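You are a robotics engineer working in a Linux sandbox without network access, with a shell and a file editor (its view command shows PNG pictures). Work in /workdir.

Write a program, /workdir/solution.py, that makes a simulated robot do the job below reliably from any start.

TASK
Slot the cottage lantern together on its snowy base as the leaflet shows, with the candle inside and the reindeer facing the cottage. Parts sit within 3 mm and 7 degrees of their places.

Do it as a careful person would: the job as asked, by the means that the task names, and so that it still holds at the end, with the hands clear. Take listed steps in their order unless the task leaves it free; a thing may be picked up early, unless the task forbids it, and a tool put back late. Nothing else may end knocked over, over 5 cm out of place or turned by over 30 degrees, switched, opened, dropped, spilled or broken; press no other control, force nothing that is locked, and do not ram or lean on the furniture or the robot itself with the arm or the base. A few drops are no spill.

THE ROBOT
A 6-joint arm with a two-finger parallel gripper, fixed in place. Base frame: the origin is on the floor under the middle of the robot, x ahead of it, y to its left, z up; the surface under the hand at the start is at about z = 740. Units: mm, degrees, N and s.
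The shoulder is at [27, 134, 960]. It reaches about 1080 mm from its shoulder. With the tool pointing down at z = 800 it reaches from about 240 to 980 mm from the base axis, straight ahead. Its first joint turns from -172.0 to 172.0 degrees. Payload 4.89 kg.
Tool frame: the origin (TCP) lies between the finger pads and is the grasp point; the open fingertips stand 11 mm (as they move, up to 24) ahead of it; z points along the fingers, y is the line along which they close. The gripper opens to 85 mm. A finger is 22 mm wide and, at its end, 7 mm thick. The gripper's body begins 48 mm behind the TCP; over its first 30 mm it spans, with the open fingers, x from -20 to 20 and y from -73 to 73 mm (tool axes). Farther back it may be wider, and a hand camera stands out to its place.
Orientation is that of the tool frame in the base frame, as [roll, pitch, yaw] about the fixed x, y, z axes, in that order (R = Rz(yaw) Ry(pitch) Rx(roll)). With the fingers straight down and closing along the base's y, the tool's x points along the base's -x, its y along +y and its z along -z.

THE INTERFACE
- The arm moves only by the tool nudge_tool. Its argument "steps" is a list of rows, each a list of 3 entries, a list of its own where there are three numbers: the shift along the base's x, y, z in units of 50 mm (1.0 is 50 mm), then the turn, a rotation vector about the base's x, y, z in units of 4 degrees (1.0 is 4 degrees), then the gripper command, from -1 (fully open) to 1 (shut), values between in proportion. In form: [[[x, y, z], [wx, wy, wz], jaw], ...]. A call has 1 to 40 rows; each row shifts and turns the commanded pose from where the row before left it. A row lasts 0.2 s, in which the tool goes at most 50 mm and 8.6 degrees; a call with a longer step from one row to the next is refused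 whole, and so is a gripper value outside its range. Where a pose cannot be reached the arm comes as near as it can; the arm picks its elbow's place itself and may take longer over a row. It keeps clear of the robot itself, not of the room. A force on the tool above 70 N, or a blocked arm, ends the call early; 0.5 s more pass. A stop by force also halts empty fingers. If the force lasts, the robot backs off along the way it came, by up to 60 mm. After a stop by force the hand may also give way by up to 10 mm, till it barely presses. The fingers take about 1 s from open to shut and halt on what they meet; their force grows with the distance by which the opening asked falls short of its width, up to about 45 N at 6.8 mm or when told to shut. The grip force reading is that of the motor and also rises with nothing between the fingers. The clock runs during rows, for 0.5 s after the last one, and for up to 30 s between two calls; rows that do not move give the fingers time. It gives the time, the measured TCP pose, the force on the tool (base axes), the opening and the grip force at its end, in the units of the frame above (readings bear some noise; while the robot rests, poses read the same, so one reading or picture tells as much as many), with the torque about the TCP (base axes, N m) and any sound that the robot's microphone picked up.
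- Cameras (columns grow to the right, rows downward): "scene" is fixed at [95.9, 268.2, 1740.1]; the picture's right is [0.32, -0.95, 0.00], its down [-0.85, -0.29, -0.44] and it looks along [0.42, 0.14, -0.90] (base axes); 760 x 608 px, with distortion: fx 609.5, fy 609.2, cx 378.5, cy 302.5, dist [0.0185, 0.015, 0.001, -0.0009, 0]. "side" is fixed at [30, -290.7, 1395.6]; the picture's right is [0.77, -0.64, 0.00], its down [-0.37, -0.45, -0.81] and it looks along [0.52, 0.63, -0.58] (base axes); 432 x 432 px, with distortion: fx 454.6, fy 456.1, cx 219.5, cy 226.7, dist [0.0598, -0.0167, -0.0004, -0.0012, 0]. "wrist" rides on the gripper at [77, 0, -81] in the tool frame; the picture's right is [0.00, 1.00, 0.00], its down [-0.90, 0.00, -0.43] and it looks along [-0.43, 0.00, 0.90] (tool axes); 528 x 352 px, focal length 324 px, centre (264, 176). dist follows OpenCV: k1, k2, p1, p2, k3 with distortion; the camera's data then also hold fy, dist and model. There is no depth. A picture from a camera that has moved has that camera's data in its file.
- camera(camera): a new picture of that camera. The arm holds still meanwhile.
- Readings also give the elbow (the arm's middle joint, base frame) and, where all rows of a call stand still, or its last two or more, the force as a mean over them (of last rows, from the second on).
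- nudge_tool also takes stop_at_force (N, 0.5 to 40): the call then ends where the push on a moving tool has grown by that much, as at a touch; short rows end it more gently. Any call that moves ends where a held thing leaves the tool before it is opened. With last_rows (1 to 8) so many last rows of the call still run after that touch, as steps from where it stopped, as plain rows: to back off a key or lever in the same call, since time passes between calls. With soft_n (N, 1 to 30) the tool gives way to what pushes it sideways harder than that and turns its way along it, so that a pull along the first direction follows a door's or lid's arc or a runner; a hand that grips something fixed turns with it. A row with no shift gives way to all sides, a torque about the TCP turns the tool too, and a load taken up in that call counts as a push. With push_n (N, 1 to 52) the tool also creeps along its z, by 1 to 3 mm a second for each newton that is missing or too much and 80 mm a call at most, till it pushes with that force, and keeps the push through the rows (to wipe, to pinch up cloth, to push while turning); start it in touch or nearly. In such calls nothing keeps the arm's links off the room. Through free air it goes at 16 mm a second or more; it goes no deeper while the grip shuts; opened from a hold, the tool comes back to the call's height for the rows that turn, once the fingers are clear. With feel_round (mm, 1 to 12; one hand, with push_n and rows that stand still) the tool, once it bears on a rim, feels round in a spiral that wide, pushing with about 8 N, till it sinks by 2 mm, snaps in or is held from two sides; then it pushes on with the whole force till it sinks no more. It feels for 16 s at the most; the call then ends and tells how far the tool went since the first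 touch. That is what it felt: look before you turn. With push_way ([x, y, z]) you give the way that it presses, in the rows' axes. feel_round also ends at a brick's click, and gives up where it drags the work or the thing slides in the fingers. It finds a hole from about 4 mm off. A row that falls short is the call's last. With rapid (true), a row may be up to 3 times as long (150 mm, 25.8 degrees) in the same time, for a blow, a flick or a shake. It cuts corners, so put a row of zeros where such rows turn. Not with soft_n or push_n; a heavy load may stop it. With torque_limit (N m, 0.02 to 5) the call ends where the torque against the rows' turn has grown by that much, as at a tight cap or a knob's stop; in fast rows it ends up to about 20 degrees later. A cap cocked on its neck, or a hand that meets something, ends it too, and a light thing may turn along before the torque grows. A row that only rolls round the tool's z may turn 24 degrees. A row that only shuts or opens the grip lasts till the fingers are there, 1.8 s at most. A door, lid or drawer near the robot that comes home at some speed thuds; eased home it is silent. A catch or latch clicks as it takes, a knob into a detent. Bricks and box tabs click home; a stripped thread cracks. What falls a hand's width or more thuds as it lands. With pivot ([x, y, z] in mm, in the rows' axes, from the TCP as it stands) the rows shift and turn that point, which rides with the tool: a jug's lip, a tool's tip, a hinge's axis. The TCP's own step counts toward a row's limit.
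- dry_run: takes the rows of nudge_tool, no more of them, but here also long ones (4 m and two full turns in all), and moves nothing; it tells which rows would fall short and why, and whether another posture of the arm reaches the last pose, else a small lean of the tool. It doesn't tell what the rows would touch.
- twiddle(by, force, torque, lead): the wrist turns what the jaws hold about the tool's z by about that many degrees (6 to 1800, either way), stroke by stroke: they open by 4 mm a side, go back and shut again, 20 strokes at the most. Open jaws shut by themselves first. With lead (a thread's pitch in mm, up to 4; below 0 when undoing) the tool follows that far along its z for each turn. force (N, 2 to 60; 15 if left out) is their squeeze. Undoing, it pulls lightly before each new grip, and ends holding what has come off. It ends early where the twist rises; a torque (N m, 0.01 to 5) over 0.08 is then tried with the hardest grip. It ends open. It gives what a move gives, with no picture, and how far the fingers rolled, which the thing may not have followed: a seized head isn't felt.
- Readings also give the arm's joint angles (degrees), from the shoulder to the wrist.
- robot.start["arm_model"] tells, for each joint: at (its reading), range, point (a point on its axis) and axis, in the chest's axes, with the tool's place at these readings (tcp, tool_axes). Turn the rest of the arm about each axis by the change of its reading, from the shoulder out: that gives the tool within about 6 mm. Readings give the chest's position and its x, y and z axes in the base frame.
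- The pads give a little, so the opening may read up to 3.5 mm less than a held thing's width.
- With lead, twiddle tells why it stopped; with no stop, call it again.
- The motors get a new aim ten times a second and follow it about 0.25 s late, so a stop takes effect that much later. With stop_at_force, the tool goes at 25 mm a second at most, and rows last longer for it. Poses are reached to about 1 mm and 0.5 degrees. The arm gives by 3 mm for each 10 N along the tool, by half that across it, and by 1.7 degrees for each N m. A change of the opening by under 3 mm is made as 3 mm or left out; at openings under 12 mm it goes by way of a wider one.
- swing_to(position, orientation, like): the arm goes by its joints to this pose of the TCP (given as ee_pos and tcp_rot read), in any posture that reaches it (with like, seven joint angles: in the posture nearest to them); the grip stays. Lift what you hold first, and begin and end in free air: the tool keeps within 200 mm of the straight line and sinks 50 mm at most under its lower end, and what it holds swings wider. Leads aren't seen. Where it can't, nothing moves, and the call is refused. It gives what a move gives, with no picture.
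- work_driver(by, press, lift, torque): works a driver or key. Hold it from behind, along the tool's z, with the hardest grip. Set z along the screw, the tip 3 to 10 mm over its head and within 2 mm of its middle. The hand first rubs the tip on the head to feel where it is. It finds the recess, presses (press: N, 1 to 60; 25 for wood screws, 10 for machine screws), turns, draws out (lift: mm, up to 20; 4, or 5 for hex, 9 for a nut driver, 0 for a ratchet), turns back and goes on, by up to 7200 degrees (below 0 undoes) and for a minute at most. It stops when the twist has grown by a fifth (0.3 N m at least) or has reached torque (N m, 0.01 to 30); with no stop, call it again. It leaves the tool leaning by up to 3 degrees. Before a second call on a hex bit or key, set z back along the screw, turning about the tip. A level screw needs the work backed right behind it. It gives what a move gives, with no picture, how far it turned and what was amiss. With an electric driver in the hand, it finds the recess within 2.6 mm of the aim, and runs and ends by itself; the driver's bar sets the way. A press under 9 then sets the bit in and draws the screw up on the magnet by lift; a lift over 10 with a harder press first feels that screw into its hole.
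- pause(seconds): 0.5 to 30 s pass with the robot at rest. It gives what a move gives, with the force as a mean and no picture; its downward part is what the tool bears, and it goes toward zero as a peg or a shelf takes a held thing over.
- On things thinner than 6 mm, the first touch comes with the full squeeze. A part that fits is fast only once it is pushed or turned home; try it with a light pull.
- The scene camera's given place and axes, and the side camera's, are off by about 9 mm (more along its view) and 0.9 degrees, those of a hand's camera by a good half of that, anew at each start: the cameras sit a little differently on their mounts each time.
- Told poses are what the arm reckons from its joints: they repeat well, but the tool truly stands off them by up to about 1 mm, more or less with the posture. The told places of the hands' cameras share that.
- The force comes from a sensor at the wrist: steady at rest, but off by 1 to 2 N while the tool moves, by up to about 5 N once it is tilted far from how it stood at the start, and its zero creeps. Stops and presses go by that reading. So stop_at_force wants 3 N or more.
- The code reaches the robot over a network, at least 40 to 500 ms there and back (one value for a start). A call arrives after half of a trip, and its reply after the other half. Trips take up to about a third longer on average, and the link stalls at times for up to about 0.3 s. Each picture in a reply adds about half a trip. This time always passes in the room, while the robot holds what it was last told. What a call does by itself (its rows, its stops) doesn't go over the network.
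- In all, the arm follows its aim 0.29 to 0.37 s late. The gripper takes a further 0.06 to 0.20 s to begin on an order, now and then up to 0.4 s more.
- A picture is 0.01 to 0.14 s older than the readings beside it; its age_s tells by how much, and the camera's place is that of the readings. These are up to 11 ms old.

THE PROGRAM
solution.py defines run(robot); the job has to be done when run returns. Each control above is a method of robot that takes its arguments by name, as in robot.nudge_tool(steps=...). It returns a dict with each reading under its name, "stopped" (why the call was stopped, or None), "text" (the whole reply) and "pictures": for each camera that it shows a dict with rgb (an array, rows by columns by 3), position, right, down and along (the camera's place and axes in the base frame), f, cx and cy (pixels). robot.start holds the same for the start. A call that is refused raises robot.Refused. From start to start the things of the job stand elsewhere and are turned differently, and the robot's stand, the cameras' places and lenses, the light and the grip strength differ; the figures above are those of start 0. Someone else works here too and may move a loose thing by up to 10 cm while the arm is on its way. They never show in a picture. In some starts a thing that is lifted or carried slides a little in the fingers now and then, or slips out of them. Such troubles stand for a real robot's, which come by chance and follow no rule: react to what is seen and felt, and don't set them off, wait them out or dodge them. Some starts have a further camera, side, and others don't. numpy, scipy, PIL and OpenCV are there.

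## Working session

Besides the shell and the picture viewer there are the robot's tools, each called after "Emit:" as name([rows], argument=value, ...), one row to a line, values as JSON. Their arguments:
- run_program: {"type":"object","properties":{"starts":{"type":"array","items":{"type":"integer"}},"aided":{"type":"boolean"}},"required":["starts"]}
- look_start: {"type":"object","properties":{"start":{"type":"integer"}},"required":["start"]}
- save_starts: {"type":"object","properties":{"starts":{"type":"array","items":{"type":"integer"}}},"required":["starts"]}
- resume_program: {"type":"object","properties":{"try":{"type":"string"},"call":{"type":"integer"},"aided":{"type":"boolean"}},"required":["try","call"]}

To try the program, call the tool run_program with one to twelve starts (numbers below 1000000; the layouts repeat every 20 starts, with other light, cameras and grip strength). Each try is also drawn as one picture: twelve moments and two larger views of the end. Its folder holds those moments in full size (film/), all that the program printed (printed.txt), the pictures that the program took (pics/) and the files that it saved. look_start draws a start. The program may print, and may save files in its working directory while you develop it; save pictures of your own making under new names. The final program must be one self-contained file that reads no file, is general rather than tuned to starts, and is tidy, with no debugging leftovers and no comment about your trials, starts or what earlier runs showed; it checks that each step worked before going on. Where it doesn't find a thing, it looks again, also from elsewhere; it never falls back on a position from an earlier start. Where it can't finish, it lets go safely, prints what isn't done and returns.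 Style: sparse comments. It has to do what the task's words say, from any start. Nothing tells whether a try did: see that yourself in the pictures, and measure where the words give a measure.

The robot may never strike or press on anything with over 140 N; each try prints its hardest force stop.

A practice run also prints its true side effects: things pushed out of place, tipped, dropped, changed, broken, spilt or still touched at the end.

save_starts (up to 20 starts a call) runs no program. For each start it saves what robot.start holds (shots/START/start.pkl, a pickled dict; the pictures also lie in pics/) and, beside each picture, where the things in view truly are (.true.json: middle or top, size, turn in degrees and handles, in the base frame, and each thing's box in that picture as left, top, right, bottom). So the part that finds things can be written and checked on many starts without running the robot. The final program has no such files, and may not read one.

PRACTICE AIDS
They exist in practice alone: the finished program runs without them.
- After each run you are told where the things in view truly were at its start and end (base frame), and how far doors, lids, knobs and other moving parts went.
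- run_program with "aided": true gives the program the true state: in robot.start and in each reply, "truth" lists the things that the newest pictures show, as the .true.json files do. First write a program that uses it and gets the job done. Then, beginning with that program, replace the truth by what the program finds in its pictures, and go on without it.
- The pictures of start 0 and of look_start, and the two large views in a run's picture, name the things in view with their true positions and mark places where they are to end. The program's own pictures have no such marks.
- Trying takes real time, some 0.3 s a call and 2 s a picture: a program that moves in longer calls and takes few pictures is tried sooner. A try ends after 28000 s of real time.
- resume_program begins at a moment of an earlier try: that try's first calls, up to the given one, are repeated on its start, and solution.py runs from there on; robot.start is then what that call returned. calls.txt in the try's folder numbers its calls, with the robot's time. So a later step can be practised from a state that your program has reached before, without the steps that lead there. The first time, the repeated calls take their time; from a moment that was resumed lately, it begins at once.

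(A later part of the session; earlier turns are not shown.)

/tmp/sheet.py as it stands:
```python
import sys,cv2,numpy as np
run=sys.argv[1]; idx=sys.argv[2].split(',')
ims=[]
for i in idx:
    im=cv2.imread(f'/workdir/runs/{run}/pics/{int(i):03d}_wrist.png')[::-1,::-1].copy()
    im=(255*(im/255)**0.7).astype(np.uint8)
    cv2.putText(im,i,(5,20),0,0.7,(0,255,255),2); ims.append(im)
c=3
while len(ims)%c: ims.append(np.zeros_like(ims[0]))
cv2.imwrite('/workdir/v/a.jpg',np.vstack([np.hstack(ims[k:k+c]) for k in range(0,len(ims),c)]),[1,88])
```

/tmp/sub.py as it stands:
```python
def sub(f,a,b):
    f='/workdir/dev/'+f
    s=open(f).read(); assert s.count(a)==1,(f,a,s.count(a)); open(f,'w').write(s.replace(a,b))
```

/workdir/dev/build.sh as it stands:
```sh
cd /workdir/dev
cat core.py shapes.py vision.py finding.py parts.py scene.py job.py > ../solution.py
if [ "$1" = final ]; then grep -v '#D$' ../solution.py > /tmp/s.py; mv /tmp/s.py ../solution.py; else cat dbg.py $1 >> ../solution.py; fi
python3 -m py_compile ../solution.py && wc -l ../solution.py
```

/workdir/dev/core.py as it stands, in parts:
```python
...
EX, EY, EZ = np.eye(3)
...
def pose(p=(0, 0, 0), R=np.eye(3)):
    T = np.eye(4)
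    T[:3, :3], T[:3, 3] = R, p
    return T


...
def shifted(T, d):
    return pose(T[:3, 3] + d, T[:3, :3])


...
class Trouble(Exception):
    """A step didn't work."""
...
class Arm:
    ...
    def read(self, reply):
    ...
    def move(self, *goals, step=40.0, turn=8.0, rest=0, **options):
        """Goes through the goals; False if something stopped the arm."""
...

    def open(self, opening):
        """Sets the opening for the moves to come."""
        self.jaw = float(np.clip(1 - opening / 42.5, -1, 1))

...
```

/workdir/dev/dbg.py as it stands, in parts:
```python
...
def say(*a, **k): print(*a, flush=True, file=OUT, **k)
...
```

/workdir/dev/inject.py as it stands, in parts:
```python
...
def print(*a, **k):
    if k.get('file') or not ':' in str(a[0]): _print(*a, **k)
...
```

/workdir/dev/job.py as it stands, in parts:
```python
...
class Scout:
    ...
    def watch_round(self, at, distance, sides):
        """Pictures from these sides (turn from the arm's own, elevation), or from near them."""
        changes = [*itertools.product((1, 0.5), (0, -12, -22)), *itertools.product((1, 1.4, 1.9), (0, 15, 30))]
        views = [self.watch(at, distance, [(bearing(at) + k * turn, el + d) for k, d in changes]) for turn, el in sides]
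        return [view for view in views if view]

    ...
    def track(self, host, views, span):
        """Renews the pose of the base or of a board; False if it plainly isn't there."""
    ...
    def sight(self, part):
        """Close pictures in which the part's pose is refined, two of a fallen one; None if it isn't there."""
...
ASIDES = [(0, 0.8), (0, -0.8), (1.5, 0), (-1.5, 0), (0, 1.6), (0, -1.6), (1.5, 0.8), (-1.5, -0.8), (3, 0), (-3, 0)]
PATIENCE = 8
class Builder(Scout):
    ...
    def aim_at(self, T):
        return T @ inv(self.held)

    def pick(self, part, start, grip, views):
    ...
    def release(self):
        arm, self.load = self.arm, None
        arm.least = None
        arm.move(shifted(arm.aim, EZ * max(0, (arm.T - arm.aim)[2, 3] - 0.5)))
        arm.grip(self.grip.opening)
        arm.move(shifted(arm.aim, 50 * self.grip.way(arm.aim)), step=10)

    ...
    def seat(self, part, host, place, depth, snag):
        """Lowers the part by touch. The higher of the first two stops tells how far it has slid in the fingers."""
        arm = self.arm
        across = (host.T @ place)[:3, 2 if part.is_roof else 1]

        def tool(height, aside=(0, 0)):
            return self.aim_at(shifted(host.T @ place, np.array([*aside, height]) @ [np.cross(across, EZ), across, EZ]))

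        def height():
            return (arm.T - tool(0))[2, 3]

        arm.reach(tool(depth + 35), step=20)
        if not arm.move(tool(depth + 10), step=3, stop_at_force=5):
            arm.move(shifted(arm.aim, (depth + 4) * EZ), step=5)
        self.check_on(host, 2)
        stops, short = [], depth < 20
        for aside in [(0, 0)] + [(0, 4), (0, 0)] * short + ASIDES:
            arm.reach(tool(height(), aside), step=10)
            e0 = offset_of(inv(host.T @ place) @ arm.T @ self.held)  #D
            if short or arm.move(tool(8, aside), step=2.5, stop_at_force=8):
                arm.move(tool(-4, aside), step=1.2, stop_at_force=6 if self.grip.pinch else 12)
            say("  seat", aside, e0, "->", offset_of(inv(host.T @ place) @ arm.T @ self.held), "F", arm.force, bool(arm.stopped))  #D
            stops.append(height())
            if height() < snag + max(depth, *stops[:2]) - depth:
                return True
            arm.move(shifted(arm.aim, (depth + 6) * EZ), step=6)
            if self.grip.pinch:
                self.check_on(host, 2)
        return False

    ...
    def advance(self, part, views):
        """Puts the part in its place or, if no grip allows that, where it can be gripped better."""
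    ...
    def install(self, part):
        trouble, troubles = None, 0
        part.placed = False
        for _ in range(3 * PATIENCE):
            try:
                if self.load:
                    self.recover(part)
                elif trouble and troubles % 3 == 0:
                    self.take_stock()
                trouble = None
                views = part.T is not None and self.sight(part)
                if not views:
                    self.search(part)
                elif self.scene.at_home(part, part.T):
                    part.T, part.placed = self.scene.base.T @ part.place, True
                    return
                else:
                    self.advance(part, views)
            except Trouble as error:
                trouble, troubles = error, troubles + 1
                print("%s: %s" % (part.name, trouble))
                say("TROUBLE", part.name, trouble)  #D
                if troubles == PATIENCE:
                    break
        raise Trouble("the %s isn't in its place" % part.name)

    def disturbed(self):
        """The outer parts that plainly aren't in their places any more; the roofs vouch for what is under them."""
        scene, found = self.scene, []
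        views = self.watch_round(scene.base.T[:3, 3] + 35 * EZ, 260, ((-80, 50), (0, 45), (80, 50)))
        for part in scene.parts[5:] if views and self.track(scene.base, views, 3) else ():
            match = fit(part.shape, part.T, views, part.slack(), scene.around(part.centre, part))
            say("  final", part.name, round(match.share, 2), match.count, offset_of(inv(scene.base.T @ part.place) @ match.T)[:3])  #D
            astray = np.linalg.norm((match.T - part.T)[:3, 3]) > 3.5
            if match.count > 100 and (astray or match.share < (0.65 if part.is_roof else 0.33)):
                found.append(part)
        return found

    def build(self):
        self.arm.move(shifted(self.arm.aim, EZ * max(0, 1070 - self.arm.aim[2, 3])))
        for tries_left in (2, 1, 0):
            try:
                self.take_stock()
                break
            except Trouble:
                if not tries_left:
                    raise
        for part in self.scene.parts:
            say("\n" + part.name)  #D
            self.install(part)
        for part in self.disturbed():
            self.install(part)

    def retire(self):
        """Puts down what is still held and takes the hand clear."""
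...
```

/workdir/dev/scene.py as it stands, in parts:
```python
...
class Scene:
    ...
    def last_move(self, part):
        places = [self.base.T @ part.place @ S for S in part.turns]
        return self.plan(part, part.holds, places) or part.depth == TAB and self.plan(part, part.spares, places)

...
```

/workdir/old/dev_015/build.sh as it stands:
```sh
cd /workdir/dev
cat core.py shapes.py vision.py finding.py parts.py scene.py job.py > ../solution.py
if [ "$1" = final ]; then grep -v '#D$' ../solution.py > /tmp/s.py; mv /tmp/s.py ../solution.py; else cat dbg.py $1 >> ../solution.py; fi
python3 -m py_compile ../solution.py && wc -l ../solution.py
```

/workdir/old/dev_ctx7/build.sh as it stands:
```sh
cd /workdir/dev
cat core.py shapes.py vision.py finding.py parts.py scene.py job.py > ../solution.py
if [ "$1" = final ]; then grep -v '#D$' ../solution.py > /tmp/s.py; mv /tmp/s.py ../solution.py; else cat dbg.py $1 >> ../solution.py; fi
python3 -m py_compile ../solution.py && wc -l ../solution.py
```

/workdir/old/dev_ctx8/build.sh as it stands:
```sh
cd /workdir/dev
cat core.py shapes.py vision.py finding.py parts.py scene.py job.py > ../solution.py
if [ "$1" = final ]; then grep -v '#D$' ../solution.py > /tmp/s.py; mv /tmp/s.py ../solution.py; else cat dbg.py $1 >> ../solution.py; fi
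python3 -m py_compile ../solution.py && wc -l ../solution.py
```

View /workdir/v/a.jpg

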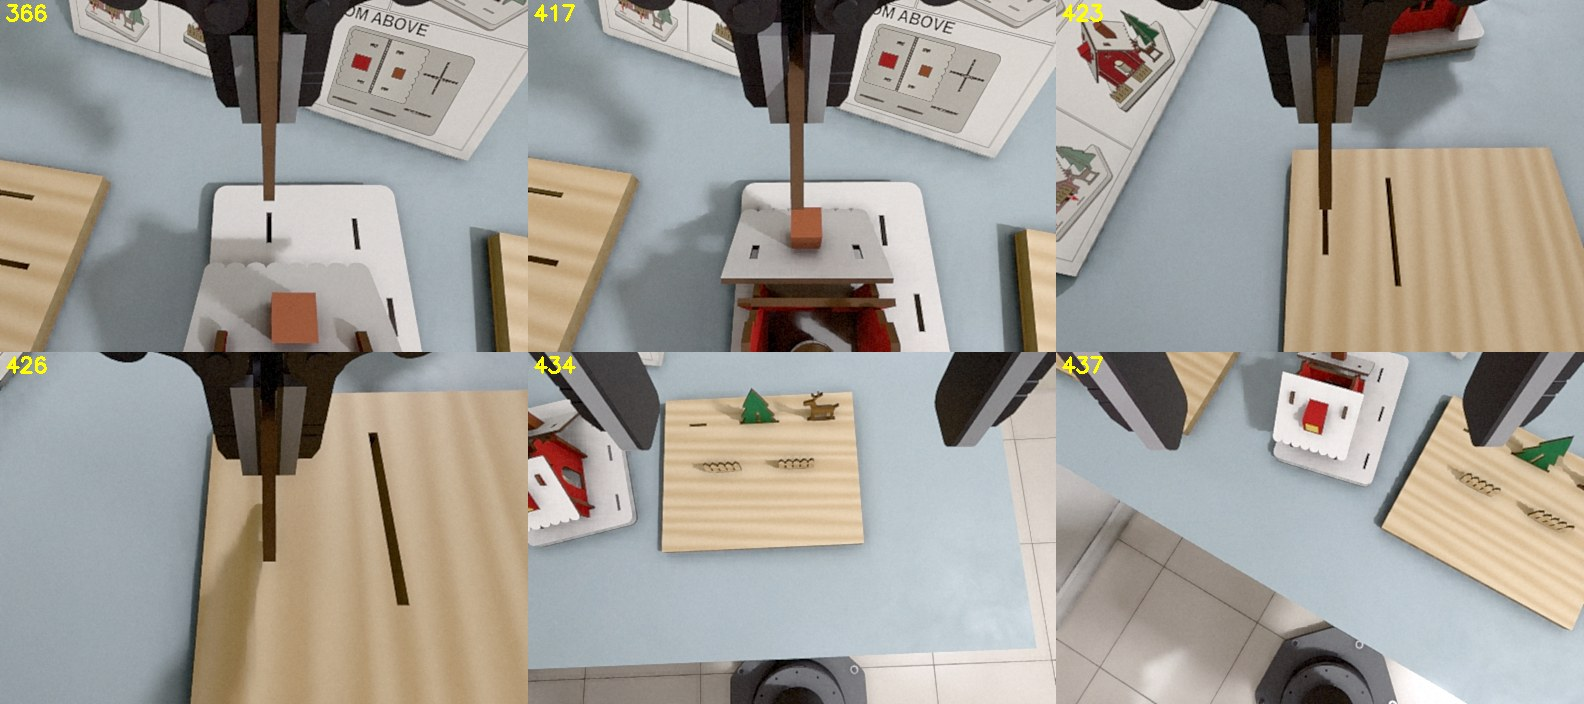

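```bash
cd /workdir; sed -n 150,161p dev/shapes.py; cat > /tmp/bed.py <<'E'
import numpy as np
A=np.radians(12); U=np.array([np.cos(A),np.sin(A),0]); V=np.array([-np.sin(A),np.cos(A),0]); Z=np.array([0,0,1.]); O=np.array([629.,337.9,798.5])
class B:
    def __init__(s,robot): s.robot=robot; s.r=robot.start; s.aim=np.array(s.r['ee_pos'],float)
    def pos(s): d=np.array(s.r['ee_pos'])-O; return np.round([d@U,d@V,d[2]],1)
    def to(s,x,y,h,step=6,rest=0,**k):
        g=O+x*U+y*V+h*Z; d=g-s.aim; n=int(max(1,np.ceil(np.linalg.norm(d)/step)))
        s.r=s.robot.nudge_tool(steps=[[list(d/n/50),[0,0,0],1]]*n+[[[0,0,0],[0,0,0],1]]*rest,**k)
        s.aim=np.array(s.r['ee_pos'],float) if s.r['stopped'] else g
    def reach(s,x,y,h):
        for _ in range(3):
            s.to(x,y,h,rest=1)
            if np.abs(s.pos()-[x,y,h]).max()<0.45: break
            s.aim=np.array(s.r['ee_pos'],float)
    def fir(s):
        t=[t for t in s.robot.camera(camera='wrist')['truth'] if 'tabbed' in t['name']]
        if not t: return None
        d=np.array(t[0]['centre'])-s.r['ee_pos']; return 'tilt',t[0]['tilt'],np.round([d@U,d[2]],1).tolist()
    def FT(s):
        f,t=np.array(s.r['force']),np.array(s.r['ft_torque']); return np.round([f@U,f@V,f[2]],1).tolist(),np.round([t@U,t@V],2).tolist()
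E
cat /tmp/bed.py > solution.py; cat >> solution.py <<'E'
def run(robot):
    b=B(robot); print(b.fir())
    for x,y in [(-2,0),(-2,0),(0,4),(0,4),(2,0),(2,0),(0,4),(0,4),(-2,0),(0,0)]:
        b.reach(x,y,20); b.to(x,y,-4,1.2,stop_at_force=12); print((x,y),b.pos(),b.r['tcp_rot'][1],b.fir()); b.to(x,y,22)
E
```

```text
PITCH = 40.0
RIDGE = 93.6


def plate(loops, tab=0):
    parts = [Solid(loops, -2, 2, UPRIGHT, spacing=1.8)]
    if tab:
        half = [(tab / 2 - 1.2, -TAB), (tab / 2, 1.2 - TAB), (tab / 2, 0)]
        parts.append(Solid([mirrored(half)], -2, 2, UPRIGHT))
    return Shape(*parts)
```

Emit:
resume_program(try="031_start105", call=329, aided=true)

```text
start 105: the program ran to its end; ended at 778 s after 56 calls; force stops 0; side effects: cottage tree low is still touched; picture: runs/038_start105/film.png
truly, at the start (base frame, mm): snowy base middle [569.0, 296.0, 748.0], turned 12.0 degrees; battery candle middle [559.0, -89.0, 781.0], turned -153.0 degrees; door gable middle [613.0, 552.0, 796.0], turned -88.0 degrees; window gable middle [609.0, 682.0, 796.0], turned -88.0 degrees; side wall middle [557.0, 680.0, 772.0], turned -88.0 degrees; side wall middle [561.0, 550.0, 772.0], turned -88.0 degrees; dormer roof middle [451.0, 665.0, 766.0], turned -7.0 degrees; chimney roof middle [490.0, 538.0, 772.0], turned -2.0 degrees; tabbed fir half middle [620.0, 118.0, 787.0], turned -90.0 degrees; pointed fir half middle [620.0, 30.0, 789.0], turned -90.0 degrees; reindeer middle [620.0, -55.0, 783.0], turned -90.0 degrees; picket fence middle [550.0, 80.0, 764.0], turned -90.0 degrees; picket fence middle [550.0, -20.0, 764.0], turned -90.0 degrees; garden board middle [550.0, 30.0, 747.0], turned -90.0 degrees
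truly, at the end (base frame, mm): snowy base middle [568.0, 296.0, 748.0], turned 12.0 degrees; door gable middle [540.0, 276.0, 797.0], turned 12.0 degrees; window gable middle [527.0, 339.0, 797.0], turned 12.0 degrees; side wall middle [570.0, 315.0, 785.0], turned 102.0 degrees; side wall middle [496.0, 299.0, 785.0], turned 102.0 degrees; dormer roof middle [495.0, 299.0, 832.0], turned 12.0 degrees; chimney roof middle [575.0, 316.0, 837.0], turned 12.0 degrees; tabbed fir half middle [633.0, 338.0, 812.0], turned 12.0 degrees; pointed fir half middle [620.0, 30.0, 789.0], turned -90.0 degrees; reindeer middle [620.0, -55.0, 783.0], turned -90.0 degrees; picket fence middle [550.0, 80.0, 764.0], turned -90.0 degrees; picket fence middle [550.0, -20.0, 764.0], turned -90.0 degrees; cottage lantern leaflet middle [859.0, 368.0, 873.0], turned -101.0 degrees; wall board middle [529.0, 614.0, 747.0], turned -88.0 degrees; garden board middle [550.0, 30.0, 747.0], turned -90.0 degrees
('tilt', 0, [-1.1, -10.1])
(-2, 0) [-1.3  0.2 10. ] -0.4 ('tilt', 5, [0.1, -9.5])
(-2, 0) [-1.6 -0.1  9.2] -0.4 ('tilt', 8, [0.4, -9.7])
(0, 4) [ 0.5  3.9 11.4] -0.4 ('tilt', 8, [0.1, -8.9])
(0, 4) [-0.4  3.6 11.3] -0.4 ('tilt', 8, [1.0, -8.8])
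(2, 0) [3.1 0.3 6.9] -0.1 ('tilt', 13, [1.8, -9.4])
(2, 0) [ 3.3 -0.1  5.5] 0.0 ('tilt', 18, [2.6, -8.0])
(0, 4) [-0.3  3.6 10.7] -0.1 ('tilt', 18, [2.9, -8.2])
(0, 4) [-0.   3.8 10.7] -0.1 ('tilt', 18, [2.8, -8.2])
(-2, 0) [-0.9 -0.2  6.5] 0.0 ('tilt', 21, [3.8, -8.0])
(0, 0) [0.3 0.1 6.1] -0.1 ('tilt', 21, [3.6, -8.6])
```

```bash
cd /workdir; cat /tmp/bed.py > solution.py; cat >> solution.py <<'E'
def run(robot):
    b=B(robot); print(b.fir())
    for x,y in [(-2,0),(-2,0),(-1.5,0),(-1,0),(-.5,0),(0,0),(.5,0),(1,0),(1.5,0),(2,0),(2.5,0),(3,0),(.7,-1.2),(.7,-.8),(.7,-.4),(.7,.4),(.7,.8),(.7,1.2)]:
        b.reach(x,y,14); p=b.pos(); b.to(x,y,5,0.6,stop_at_force=5); print((x,y),p[:2],b.pos(),b.r['tcp_rot'][1],b.fir()); b.to(x,y,16)
E
```

```text
(no output)
```

Emit:
resume_program(try="031_start105", call=329, aided=true)

```text
start 105: the program ran to its end; ended at 817 s after 87 calls; force stops 0; side effects: cottage tree low is still touched; picture: runs/039_start105/film.png
truly, at the start (base frame, mm): snowy base middle [569.0, 296.0, 748.0], turned 12.0 degrees; battery candle middle [559.0, -89.0, 781.0], turned -153.0 degrees; door gable middle [613.0, 552.0, 796.0], turned -88.0 degrees; window gable middle [609.0, 682.0, 796.0], turned -88.0 degrees; side wall middle [557.0, 680.0, 772.0], turned -88.0 degrees; side wall middle [561.0, 550.0, 772.0], turned -88.0 degrees; dormer roof middle [451.0, 665.0, 766.0], turned -7.0 degrees; chimney roof middle [490.0, 538.0, 772.0], turned -2.0 degrees; tabbed fir half middle [620.0, 118.0, 787.0], turned -90.0 degrees; pointed fir half middle [620.0, 30.0, 789.0], turned -90.0 degrees; reindeer middle [620.0, -55.0, 783.0], turned -90.0 degrees; picket fence middle [550.0, 80.0, 764.0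], turned -90.0 degrees; picket fence middle [550.0, -20.0, 764.0], turned -90.0 degrees; garden board middle [550.0, 30.0, 747.0], turned -90.0 degrees
truly, at the end (base frame, mm): snowy base middle [568.0, 296.0, 748.0], turned 12.0 degrees; door gable middle [540.0, 276.0, 797.0], turned 12.0 degrees; window gable middle [527.0, 339.0, 797.0], turned 12.0 degrees; side wall middle [570.0, 315.0, 785.0], turned 102.0 degrees; side wall middle [496.0, 300.0, 785.0], turned 102.0 degrees; dormer roof middle [495.0, 299.0, 832.0], turned 12.0 degrees; chimney roof middle [575.0, 316.0, 837.0], turned 12.0 degrees; tabbed fir half middle [629.0, 338.0, 805.0], turned 12.0 degrees; pointed fir half middle [620.0, 30.0, 789.0], turned -90.0 degrees; reindeer middle [620.0, -55.0, 783.0], turned -90.0 degrees; picket fence middle [550.0, 80.0, 764.0], turned -90.0 degrees; picket fence middle [550.0, -20.0, 764.0], turned -90.0 degrees; cottage lantern leaflet middle [859.0, 368.0, 873.0], turned -101.0 degrees; wall board middle [529.0, 614.0, 747.0], turned -88.0 degrees; garden board middle [550.0, 30.0, 747.0], turned -90.0 degrees
('tilt', 0, [-1.1, -10.1])
(-2, 0) [-2.3 -0. ] [-2.1  0.  11. ] -0.4 ('tilt', 0, [-1.0, -10.5])
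(-2, 0) [-2.3 -0.2] [-2.3 -0.  11.1] -0.4 ('tilt', 0, [-1.1, -10.6])
(-1.5, 0) [-1.1 -0.2] [-1.3 -0.1 11. ] -0.4 ('tilt', 0, [-0.9, -10.5])
(-1, 0) [-1.1 -0.1] [-1.5 -0.3 11. ] -0.4 ('tilt', 1, [-0.6, -10.5])
(-0.5, 0) [-0.2 -0.3] [0.3 0.3 4.8] -0.4 ('tilt', 1, [-1.4, -10.3])
(0, 0) [0.3 0.3] [0.3 0.  4.5] -0.4 ('tilt', 0, [-1.5, -10.0])
(0.5, 0) [0.3 0.3] [0.5 0.2 5. ] -0.4 ('tilt', 0, [-0.6, -9.5])
(1, 0) [1.3 0. ] [0.9 0.1 5.2] -0.4 ('tilt', 1, [-1.1, -9.7])
(1.5, 0) [1.7 0.2] [0.9 0.3 4.9] -0.4 ('tilt', 1, [-1.1, -10.4])
(2, 0) [2.1 0.1] [1.2 0.2 9.6] -0.4 ('tilt', 1, [-1.3, -10.1])
(2.5, 0) [2.4 0.7] [1.2 0.6 9.9] -0.4 ('tilt', 1, [-1.2, -10.4])
(3, 0) [ 3.3 -0.4] [ 3.3 -0.4 11. ] -0.4 ('tilt', 1, [-1.5, -9.5])
(0.7, -1.2) [ 0.4 -1.2] [ 0.3 -1.2 11.2] -0.4 ('tilt', 1, [-0.7, -9.7])
(0.7, -0.8) [ 0.9 -1. ] [ 1.1 -1.2 11. ] -0.4 ('tilt', 1, [-1.5, -9.5])
(0.7, -0.4) [1.  0.1] [ 0.9 -0.9 11.2] -0.4 ('tilt', 1, [-1.3, -9.7])
(0.7, 0.4) [0.3 0. ] [1.  0.5 4.8] -0.4 ('tilt', 1, [-1.0, -10.3])
(0.7, 0.8) [0.7 0.4] [0.7 0.3 5.6] -0.4 ('tilt', 1, [-0.6, -10.1])
(0.7, 1.2) [0.7 1. ] [0.8 0.5 5.5] -0.4 ('tilt', 1, [-0.8, -10.0])
```

```bash
cd /workdir; cp old/solution_final1.py solution.py; sed -i 's/^c=3$/c=int(sys.argv[3]) if len(sys.argv)>3 else 3\nif c>3: ims=[cv2.resize(i,None,fx=3\/c,fy=3\/c,interpolation=cv2.INTER_AREA) for i in ims]/' /tmp/sheet.py; python3 /tmp/sheet.py 031_start105 486,493,498,543,546,549,590,596,602,644,655,671,679,697,709,722,734,746,756,762,786,803,818,830,842,858,872,885,902,918,931,943,954,991,1008,1026,1041,1055,1089,1111 5
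```

```text
(no output)
```

View /workdir/v/a.jpg

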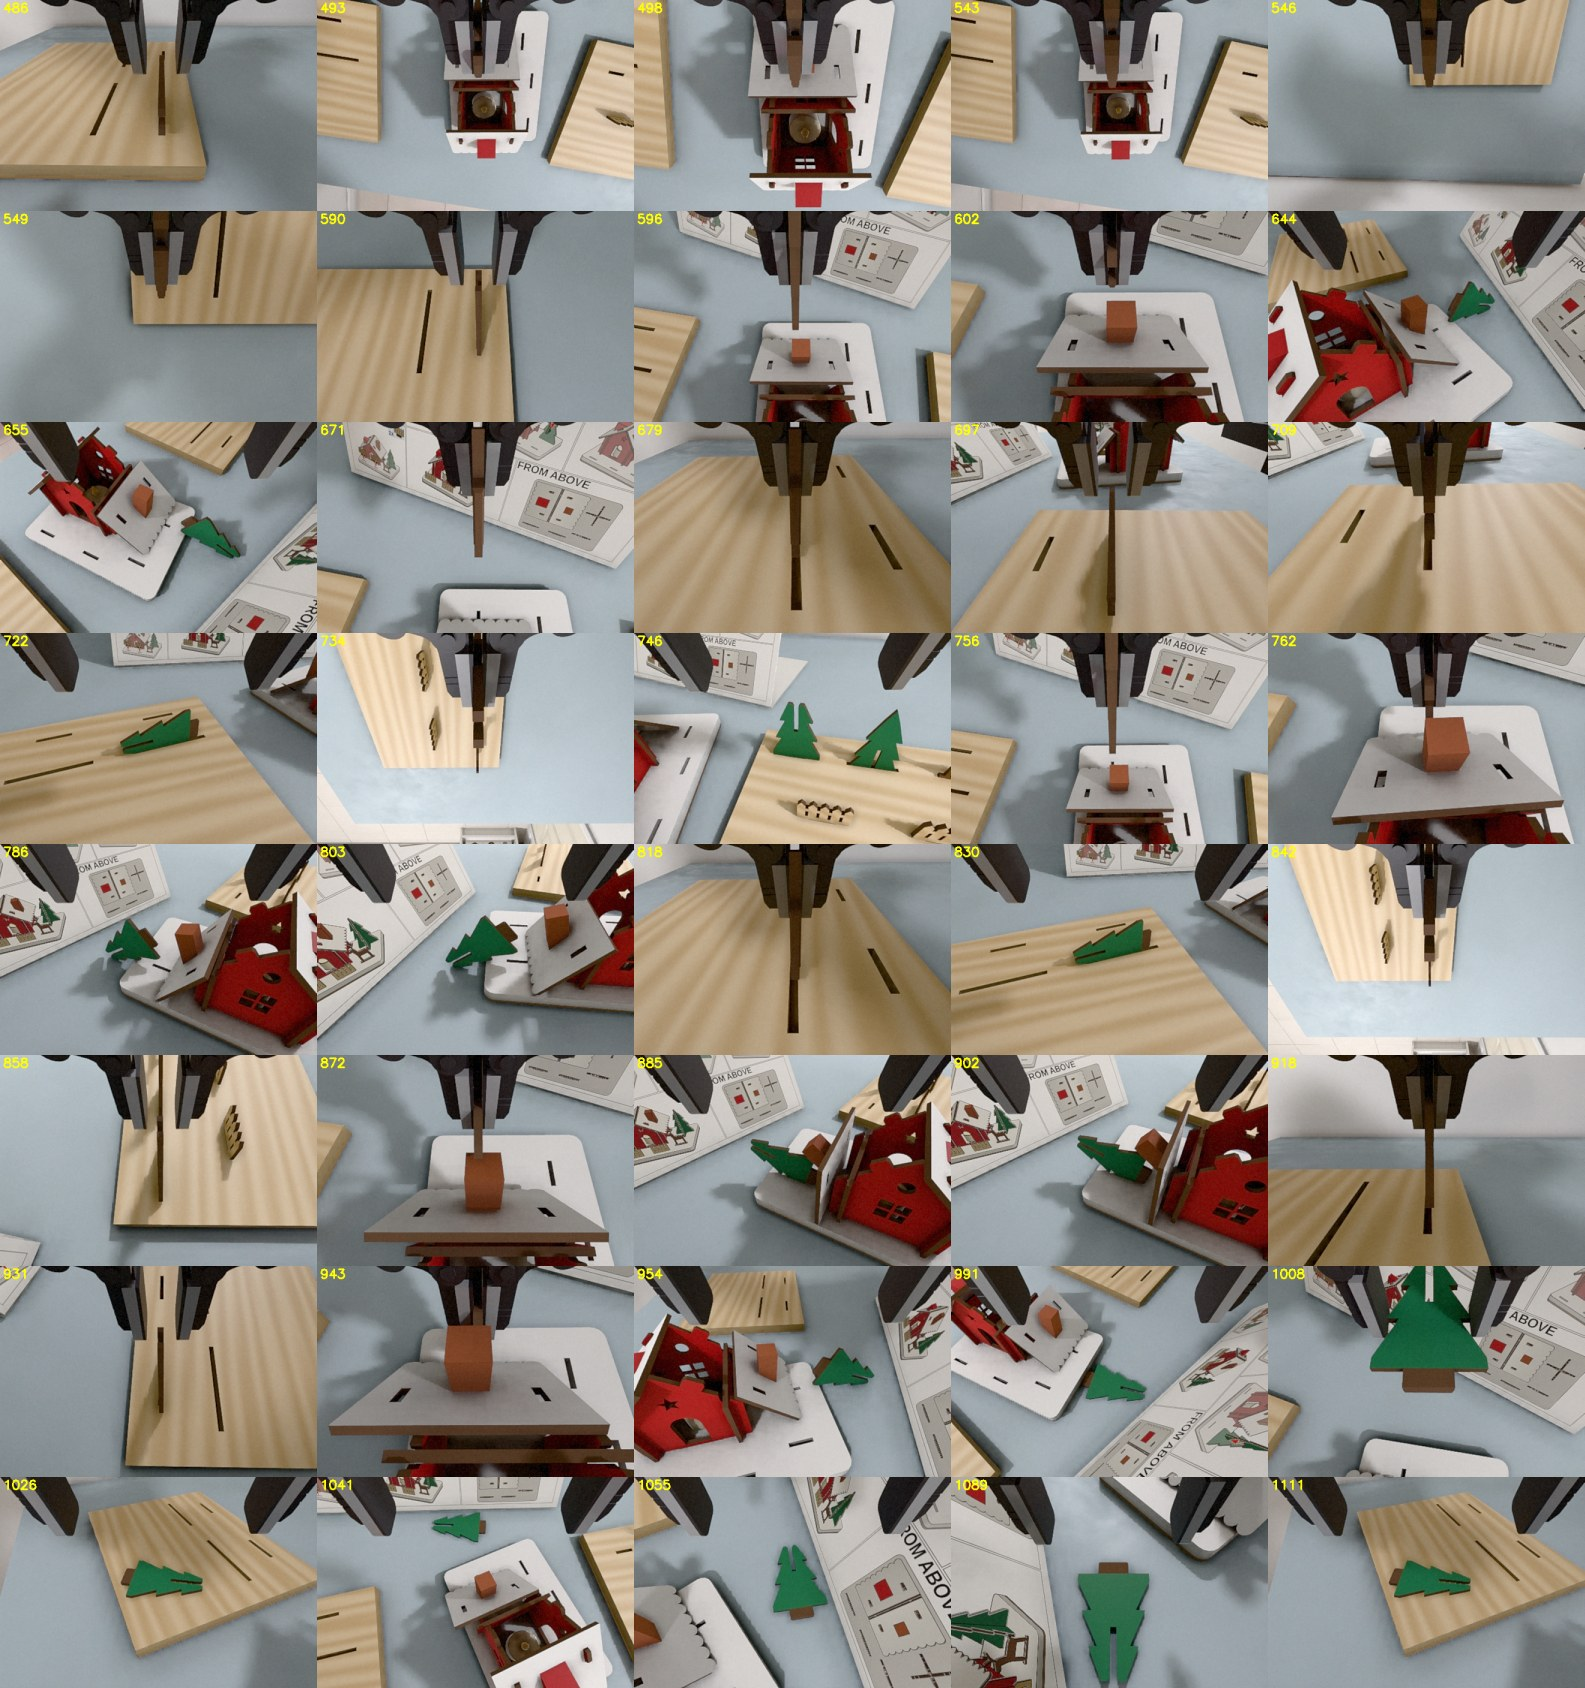

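```bash
cd /workdir; cat /tmp/bed.py > solution.py; cat >> solution.py <<'E'
def run(robot):
    b=B(robot); print(b.fir())
    for x,y in [(-2,0),(-1.5,0),(-1,0),(-1,0),(-.7,0),(1.7,0),(2,0),(2.3,0),(2.6,0),(3,0),(.6,-1.2),(.6,-.8),(.6,-.5),(.6,1.0),(.6,1.4),(.6,1.8),(-1.3,0.2),(-1.3,0.2),(.5,.2)]:
        b.reach(x,y,15); p=b.pos(); seq=[]
        while True:
            last=b.pos()[2]; a=b.aim-O
            b.to(a@U,a@V,-4 if x==.5 else 4,0.7,stop_at_force=5); seq.append(b.pos().tolist())
            if not b.r['stopped'] or b.pos()[2]>last-0.6: break
            b.aim=O+x*U+y*V+b.pos()[2]*Z
        print((x,y),p[:2],seq,b.fir()[1]); b.to(x,y,16)
E
```

```text
(no output)
```

Emit:
resume_program(try="031_start105", call=329, aided=true)

```text
start 105: the program ran to its end; ended at 837 s after 101 calls; force stops 0; side effects: cottage tree low is still touched; picture: runs/040_start105/film.png
truly, at the start (base frame, mm): snowy base middle [569.0, 296.0, 748.0], turned 12.0 degrees; battery candle middle [559.0, -89.0, 781.0], turned -153.0 degrees; door gable middle [613.0, 552.0, 796.0], turned -88.0 degrees; window gable middle [609.0, 682.0, 796.0], turned -88.0 degrees; side wall middle [557.0, 680.0, 772.0], turned -88.0 degrees; side wall middle [561.0, 550.0, 772.0], turned -88.0 degrees; dormer roof middle [451.0, 665.0, 766.0], turned -7.0 degrees; chimney roof middle [490.0, 538.0, 772.0], turned -2.0 degrees; tabbed fir half middle [620.0, 118.0, 787.0], turned -90.0 degrees; pointed fir half middle [620.0, 30.0, 789.0], turned -90.0 degrees; reindeer middle [620.0, -55.0, 783.0], turned -90.0 degrees; picket fence middle [550.0, 80.0, 764.0], turned -90.0 degrees; picket fence middle [550.0, -20.0, 764.0], turned -90.0 degrees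; garden board middle [550.0, 30.0, 747.0], turned -90.0 degrees
truly, at the end (base frame, mm): snowy base middle [567.0, 296.0, 748.0], turned 12.0 degrees; door gable middle [538.0, 276.0, 797.0], turned 12.0 degrees; window gable middle [525.0, 338.0, 797.0], turned 12.0 degrees; side wall middle [568.0, 315.0, 785.0], turned 102.0 degrees; side wall middle [494.0, 299.0, 785.0], turned 102.0 degrees; dormer roof middle [494.0, 298.0, 832.0], turned 12.0 degrees; chimney roof middle [573.0, 316.0, 837.0], turned 12.0 degrees; tabbed fir half middle [629.0, 337.0, 805.0], turned 12.0 degrees; pointed fir half middle [620.0, 30.0, 789.0], turned -90.0 degrees; reindeer middle [620.0, -55.0, 783.0], turned -90.0 degrees; picket fence middle [550.0, 80.0, 764.0], turned -90.0 degrees; picket fence middle [550.0, -20.0, 764.0], turned -90.0 degrees; cottage lantern leaflet middle [859.0, 368.0, 873.0], turned -101.0 degrees; wall board middle [529.0, 614.0, 747.0], turned -88.0 degrees; garden board middle [550.0, 30.0, 747.0], turned -90.0 degrees
('tilt', 0, [-1.1, -10.1])
(-2, 0) [-2.3  0.2] [[-2.1, 0.0, 11.2], [-2.1, 0.1, 11.2]] 0
(-1.5, 0) [-1.2 -0.2] [[-1.5, -0.2, 10.9], [-1.5, -0.2, 10.9]] 0
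(-1, 0) [-1.2 -0. ] [[-1.5, -0.1, 11.0], [-1.5, -0.1, 11.0]] 0
(-1, 0) [-1.5 -0.1] [[-0.2, -0.2, 10.1], [-0.1, 0.0, 9.9]] 0
(-0.7, 0) [-1.1 -0.6] [[-0.3, -0.1, 7.1], [-0.5, -0.1, 6.2]] 0
(1.7, 0) [ 1.6 -0. ] [[1.7, -0.2, 11.2], [1.6, -0.1, 11.2]] 0
(2, 0) [ 1.6 -0.1] [[1.7, 0.0, 11.0], [1.6, 0.1, 11.0]] 0
(2.3, 0) [2.6 0.1] [[2.4, 0.0, 11.1], [2.3, 0.0, 11.1]] 0
(2.6, 0) [ 2.6 -0.1] [[2.6, 0.1, 11.1], [2.6, 0.1, 11.1]] 0
(3, 0) [ 3.4 -0.1] [[3.4, -0.1, 11.1], [3.4, -0.1, 11.1]] 0
(0.6, -1.2) [ 0.3 -1.1] [[0.2, -1.3, 11.0], [0.1, -1.3, 11.0]] 0
(0.6, -0.8) [ 1.  -1.1] [[0.8, -1.1, 11.0], [0.8, -1.1, 11.0]] 0
(0.6, -0.5) [ 0.9 -0.1] [[0.9, 0.0, 11.0], [0.9, 0.0, 11.0]] 0
(0.6, 1.0) [0.6 0.9] [[-0.3, 1.0, 9.9], [0.0, 1.0, 10.0]] 0
(0.6, 1.4) [0.9 1.9] [[0.9, 1.9, 10.8], [0.9, 1.9, 10.8]] 0
(0.6, 1.8) [0.6 1.9] [[0.7, 1.8, 11.0], [0.7, 1.8, 11.0]] 0
(-1.3, 0.2) [-1.6 -0.2] [[-0.9, -0.1, 3.6]] 0
(-1.3, 0.2) [-1.7 -0. ] [[-1.9, 0.1, 3.6]] 0
(0.5, 0.2) [0.2 0.1] [[0.0, 0.2, 11.0], [0.8, -0.1, 11.1]] 0
```

```bash
cd /workdir; cp old/solution_final1.py solution.py; cat dev/inject.py; cat runs/029*/log.txt runs/030*/log.txt | grep -a '  final' | sed -E 's/.*  final //' | awk '{n=$1" "$2; for(i=1;i<=NF;i++) if($i ~ /^[01]\.[0-9]+$/){s=$i; c=$(i+1); break}; k=($2 ~ /^[0-9]/)?$1:n; if(!(k in m)||s<m[k]) m[k]=s; if(!(k in q)||c<q[k]) q[k]=c} END{for(k in m) print k, m[k], q[k]}'
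```

```text
import random
PATIENCE = 5
_put, _install = Builder.put, Builder.install
DONE = set()
def put(self, part, host, place):
    rnd = random.Random(str(self.robot.start['ee_pos']) + part.name + SEED)
    if part.name not in DONE and rnd.random() < CHANCE.get(part.name.split()[-1], 0.75):
        DONE.add(part.name)
        high = pose((-15, 0, 70)) if part.is_roof else pose((0, 0, part.depth + 35))
        a, b = self.raised(self.arm.aim), self.raised(self.aim_at(self.scene.base.T @ place @ high))
        path = self.arm.path(a, [b], 15, 4); k = int(rnd.uniform(0.1, 1) * (len(path) - 1))
        self.arm.move(a); self.arm.move(path[k]); least, self.arm.least = self.arm.least, None
        self.arm.open(self.grip.width + 15); self.arm.move(path[min(k + 3, len(path) - 1)], step=15)
        say('INJECT', part.name, k, len(path)); self.arm.least = least; self.arm.grip(0)
    return _put(self, part, host, place)
def install(self, part):
    lost = {p.name for p in self.scene.parts[:self.scene.parts.index(part)] if not p.placed}
    if ('wall' in part.name or part.is_roof) and lost & {'door gable', 'window gable'} or 'pointed' in part.name and 'tabbed fir half' in lost: return
    try: _install(self, part)
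    except Trouble as e:
        print('FAILED', part.name); say('FAILED', part.name)
        if self.load: raise
Builder.put, Builder.install = put, install
_disturbed = Builder.disturbed
Builder.disturbed = lambda self: _disturbed(self) if all(p.placed for p in self.scene.parts) else []
_print = print
def print(*a, **k):
    if k.get('file') or not ':' in str(a[0]): _print(*a, **k)
SEED = 'c'
CHANCE = {'candle': 0.8}
left fence 0.82 199
pointed fir 0.66 474
chimney roof 0.77 756
reindeer 0.74 503
dormer roof 0.8 643
right fence 0.69 237
tabbed fir 0.58 381
```

```bash
cd /workdir; cat /tmp/bed.py > solution.py; cat >> solution.py <<'E'
def run(robot):
    b=B(robot); print(b.fir())
    def rel(d,step,**k):
        rows=[]
        for v in d:
            n=int(max(1,np.ceil(np.linalg.norm(v)/step))); rows+=[[list(np.array(v,float)/n/50),[0,0,0],1]]*n
        b.r=robot.nudge_tool(steps=rows,**k); b.aim=np.array(b.r['ee_pos'],float)
    for x,y in [(-1.5,0.2),(2.3,.2),(-1.2,0.2),(2,0.2),(-.9,0.2),(2.6,0.2),(-1.2,.2),(2.3,.2),(.6,-1.0),(.6,1.4),(.6,-.7),(.6,1.1),(-1,-.5),(2,1),(.5,.2)]:
        b.reach(x,y,15); p=b.pos(); seq=[]; side=np.zeros(3)
        while True:
            last=np.array(b.r['ee_pos'],float)
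            rel([side,(7-b.pos()[2])*Z],0.7,stop_at_force=5); seq.append(b.pos().tolist())
            d=np.array(b.r['ee_pos'])-last; side=d*[1,1,0]
            if not b.r['stopped'] or d[2]>-0.6: break
        print((x,y),p[:2],seq,b.fir()[1]); rel([9*Z],3)
E
```

```text
(no output)
```

Emit:
resume_program(try="031_start105", call=329, aided=true)

```text
start 105: the program ran to its end; ended at 834 s after 91 calls; force stops 0; side effects: cottage tree low is still touched; picture: runs/041_start105/film.png
truly, at the start (base frame, mm): snowy base middle [569.0, 296.0, 748.0], turned 12.0 degrees; battery candle middle [559.0, -89.0, 781.0], turned -153.0 degrees; door gable middle [613.0, 552.0, 796.0], turned -88.0 degrees; window gable middle [609.0, 682.0, 796.0], turned -88.0 degrees; side wall middle [557.0, 680.0, 772.0], turned -88.0 degrees; side wall middle [561.0, 550.0, 772.0], turned -88.0 degrees; dormer roof middle [451.0, 665.0, 766.0], turned -7.0 degrees; chimney roof middle [490.0, 538.0, 772.0], turned -2.0 degrees; tabbed fir half middle [620.0, 118.0, 787.0], turned -90.0 degrees; pointed fir half middle [620.0, 30.0, 789.0], turned -90.0 degrees; reindeer middle [620.0, -55.0, 783.0], turned -90.0 degrees; picket fence middle [550.0, 80.0, 764.0], turned -90.0 degrees; picket fence middle [550.0, -20.0, 764.0], turned -90.0 degrees; garden board middle [550.0, 30.0, 747.0], turned -90.0 degrees
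truly, at the end (base frame, mm): snowy base middle [569.0, 296.0, 748.0], turned 12.0 degrees; door gable middle [540.0, 276.0, 797.0], turned 12.0 degrees; window gable middle [527.0, 339.0, 797.0], turned 12.0 degrees; side wall middle [571.0, 315.0, 785.0], turned 102.0 degrees; side wall middle [497.0, 300.0, 785.0], turned 102.0 degrees; dormer roof middle [496.0, 299.0, 832.0], turned 12.0 degrees; chimney roof middle [575.0, 316.0, 837.0], turned 12.0 degrees; tabbed fir half middle [629.0, 338.0, 804.0], turned 12.0 degrees; pointed fir half middle [620.0, 30.0, 789.0], turned -90.0 degrees; reindeer middle [620.0, -55.0, 783.0], turned -90.0 degrees; picket fence middle [550.0, 80.0, 764.0], turned -90.0 degrees; picket fence middle [550.0, -20.0, 764.0], turned -90.0 degrees; cottage lantern leaflet middle [859.0, 368.0, 873.0], turned -101.0 degrees; wall board middle [529.0, 614.0, 747.0], turned -88.0 degrees; garden board middle [550.0, 30.0, 747.0], turned -90.0 degrees
('tilt', 0, [-1.1, -10.1])
(-1.5, 0.2) [-1.1  0.1] [[-1.3, -0.0, 10.9], [-1.3, -0.0, 10.9]] 0
(2.3, 0.2) [2.3 0.5] [[1.6, 0.1, 10.5], [1.5, 0.1, 9.1], [1.3, -0.2, 7.5]] 1
(-1.2, 0.2) [-0.9 -0. ] [[-0.9, 0.1, 10.9], [-0.8, 0.1, 10.9]] 1
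(2, 0.2) [2.4 0.8] [[1.9, 0.7, 10.5], [1.2, 0.6, 9.7], [1.1, 0.5, 9.5]] 1
(-0.9, 0.2) [-0.8 -0.1] [[-1.1, 0.0, 10.9], [-1.0, 0.5, 10.9]] 1
(2.6, 0.2) [2.4 0.2] [[1.7, 0.4, 10.0], [1.5, 0.5, 9.6]] 1
(-1.2, 0.2) [-1.2  0.2] [[-1.4, -0.6, 10.8], [-1.3, -0.7, 10.8]] 1
(2.3, 0.2) [1.9 0.4] [[1.7, 0.4, 7.4]] 1
(0.6, -1.0) [ 0.1 -0.6] [[-0.1, -0.7, 10.9], [-0.2, -0.8, 10.9]] 1
(0.6, 1.4) [0.3 1.3] [[0.1, 1.4, 11.2], [0.1, 1.4, 11.2]] 1
(0.6, -0.7) [ 0.2 -0.9] [[1.0, -0.6, 6.5]] 1
(0.6, 1.1) [0.7 0.3] [[1.1, 0.2, 7.4]] 1
(-1, -0.5) [-1.3 -0.4] [[-1.6, -0.6, 10.9], [-1.5, -0.6, 10.9]] 1
(2, 1) [1.9 1. ] [[1.6, 1.0, 11.0], [1.7, 0.3, 9.5], [1.8, 0.1, 7.4]] 1
(0.5, 0.2) [0.5 0.3] [[1.1, 0.3, 7.1]] 1
```

```bash
cd /workdir/dev; cp -r /workdir/dev /workdir/old/dev_ctx9; cat /tmp/sub.py; python3 - <<'E'
exec(open('/tmp/sub.py').read())
sub('core.py','''    def open(self, opening):
''','''    def feel_down(self, way):
        """Touches too lightly to turn a plate in the fingers, and goes on from where a chamfer has led the hand."""
        floor, went = self.T[2, 3] - way, np.array([0, 0, -way])
        while went[2] < -0.6:
            last, start = self.T, shifted(self.aim, went * [1, 1, 0])
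            if self.move(start, shifted(start, (floor - last[2, 3]) * EZ), step=0.7, stop_at_force=5):
                return
            went = (self.T - last)[:3, 3]

    def open(self, opening):
''')
sub('job.py','''        if not arm.move(tool(depth + 10), step=3, stop_at_force=5):
''','''        if not arm.move(tool(depth + 10), step=0.8, stop_at_force=5):
''')
sub('job.py','''        stops, short = [], depth < 20
        for aside in [(0, 0)] + [(0, 4), (0, 0)] * short + ASIDES:
''','''        stops = []
        for aside in [(0, 0)] + [(0, 4), (0, 0)] * (depth < 20) + ASIDES:
''')
sub('job.py','''            if short or arm.move(tool(8, aside), step=2.5, stop_at_force=8):
                arm.move(tool(-4, aside), step=1.2, stop_at_force=6 if self.grip.pinch else 12)
''','''            arm.feel_down(height() + 4)
''')
sub('job.py','''        trouble, troubles = None, 0
        part.placed = False
        for _ in range(3 * PATIENCE):
''','''        """Gets the part into its place, unless an earlier one turns out to need that first."""
        trouble, troubles = None, 0
        for attempt in range(3 * PATIENCE):
''')
sub('job.py','''                    return
                else:
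                    self.advance(part, views)
''','''                    return
                elif attempt and self.disturbed():
                    return
                else:
                    self.advance(part, views)
''')
sub('job.py','''        """The outer parts that plainly aren't in their places any more; the roofs vouch for what is under them."""
        scene, found = self.scene, []
        views = self.watch_round(scene.base.T[:3, 3] + 35 * EZ, 260, ((-80, 50), (0, 45), (80, 50)))
        for part in scene.parts[5:] if views and self.track(scene.base, views, 3) else ():
''','''        """Notes the outer parts that plainly aren't in their places any more; the roofs vouch for what is under them."""
        scene = self.scene
        outer = [p for p in scene.parts[5:] if p.placed]
        views = outer and self.watch_round(scene.base.T[:3, 3] + 35 * EZ, 260, ((-80, 50), (0, 45), (80, 50)))
        for part in outer if views and self.track(scene.base, views, 3) else ():
''')
sub('job.py','''                found.append(part)
        return found
''','''                print("%s: it has left its place" % part.name)
                part.placed = False
        return not all(p.placed for p in outer)
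''')
sub('job.py','''        for part in self.scene.parts:
            say("\\n" + part.name)  #D
            self.install(part)
        for part in self.disturbed():
            self.install(part)
''','''        parts = self.scene.parts
        for _ in range(2 * len(parts)):
            say("\\n" + next(p for p in parts if not p.placed).name)  #D
            self.install(next(p for p in parts if not p.placed))
            if all(p.placed for p in parts) and not self.disturbed():
                return
        raise Trouble("the parts don't stay in their places")
''')
E
cat > knock.py <<'E'

_install = Builder.install
DONE = set()
def install(self, part):
    if part.name == 'tabbed fir half' and not DONE:
        DONE.add(1)
        roof = self.scene.parts[6]; views = self.sight(roof)
        start, grip, place = self.scene.last_move(roof)
        home = roof.T.copy()
        self.pick(roof, start, grip, views)
        self.arm.reach(self.aim_at(self.scene.base.T @ pose((26, 0, -6)) @ roof.place), step=10)
        self.release(); roof.T = home
        say('KNOCKED')
    _install(self, part)
Builder.install = install
E
cd /workdir; bash dev/build.sh
```

```text
def sub(f,a,b):
    f='/workdir/dev/'+f
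    s=open(f).read(); assert s.count(a)==1,(f,a,s.count(a)); open(f,'w').write(s.replace(a,b))
1777 ../solution.py
```

```bash
cd /workdir; bash dev/build.sh knock.py
```

```text
1792 ../solution.py
```

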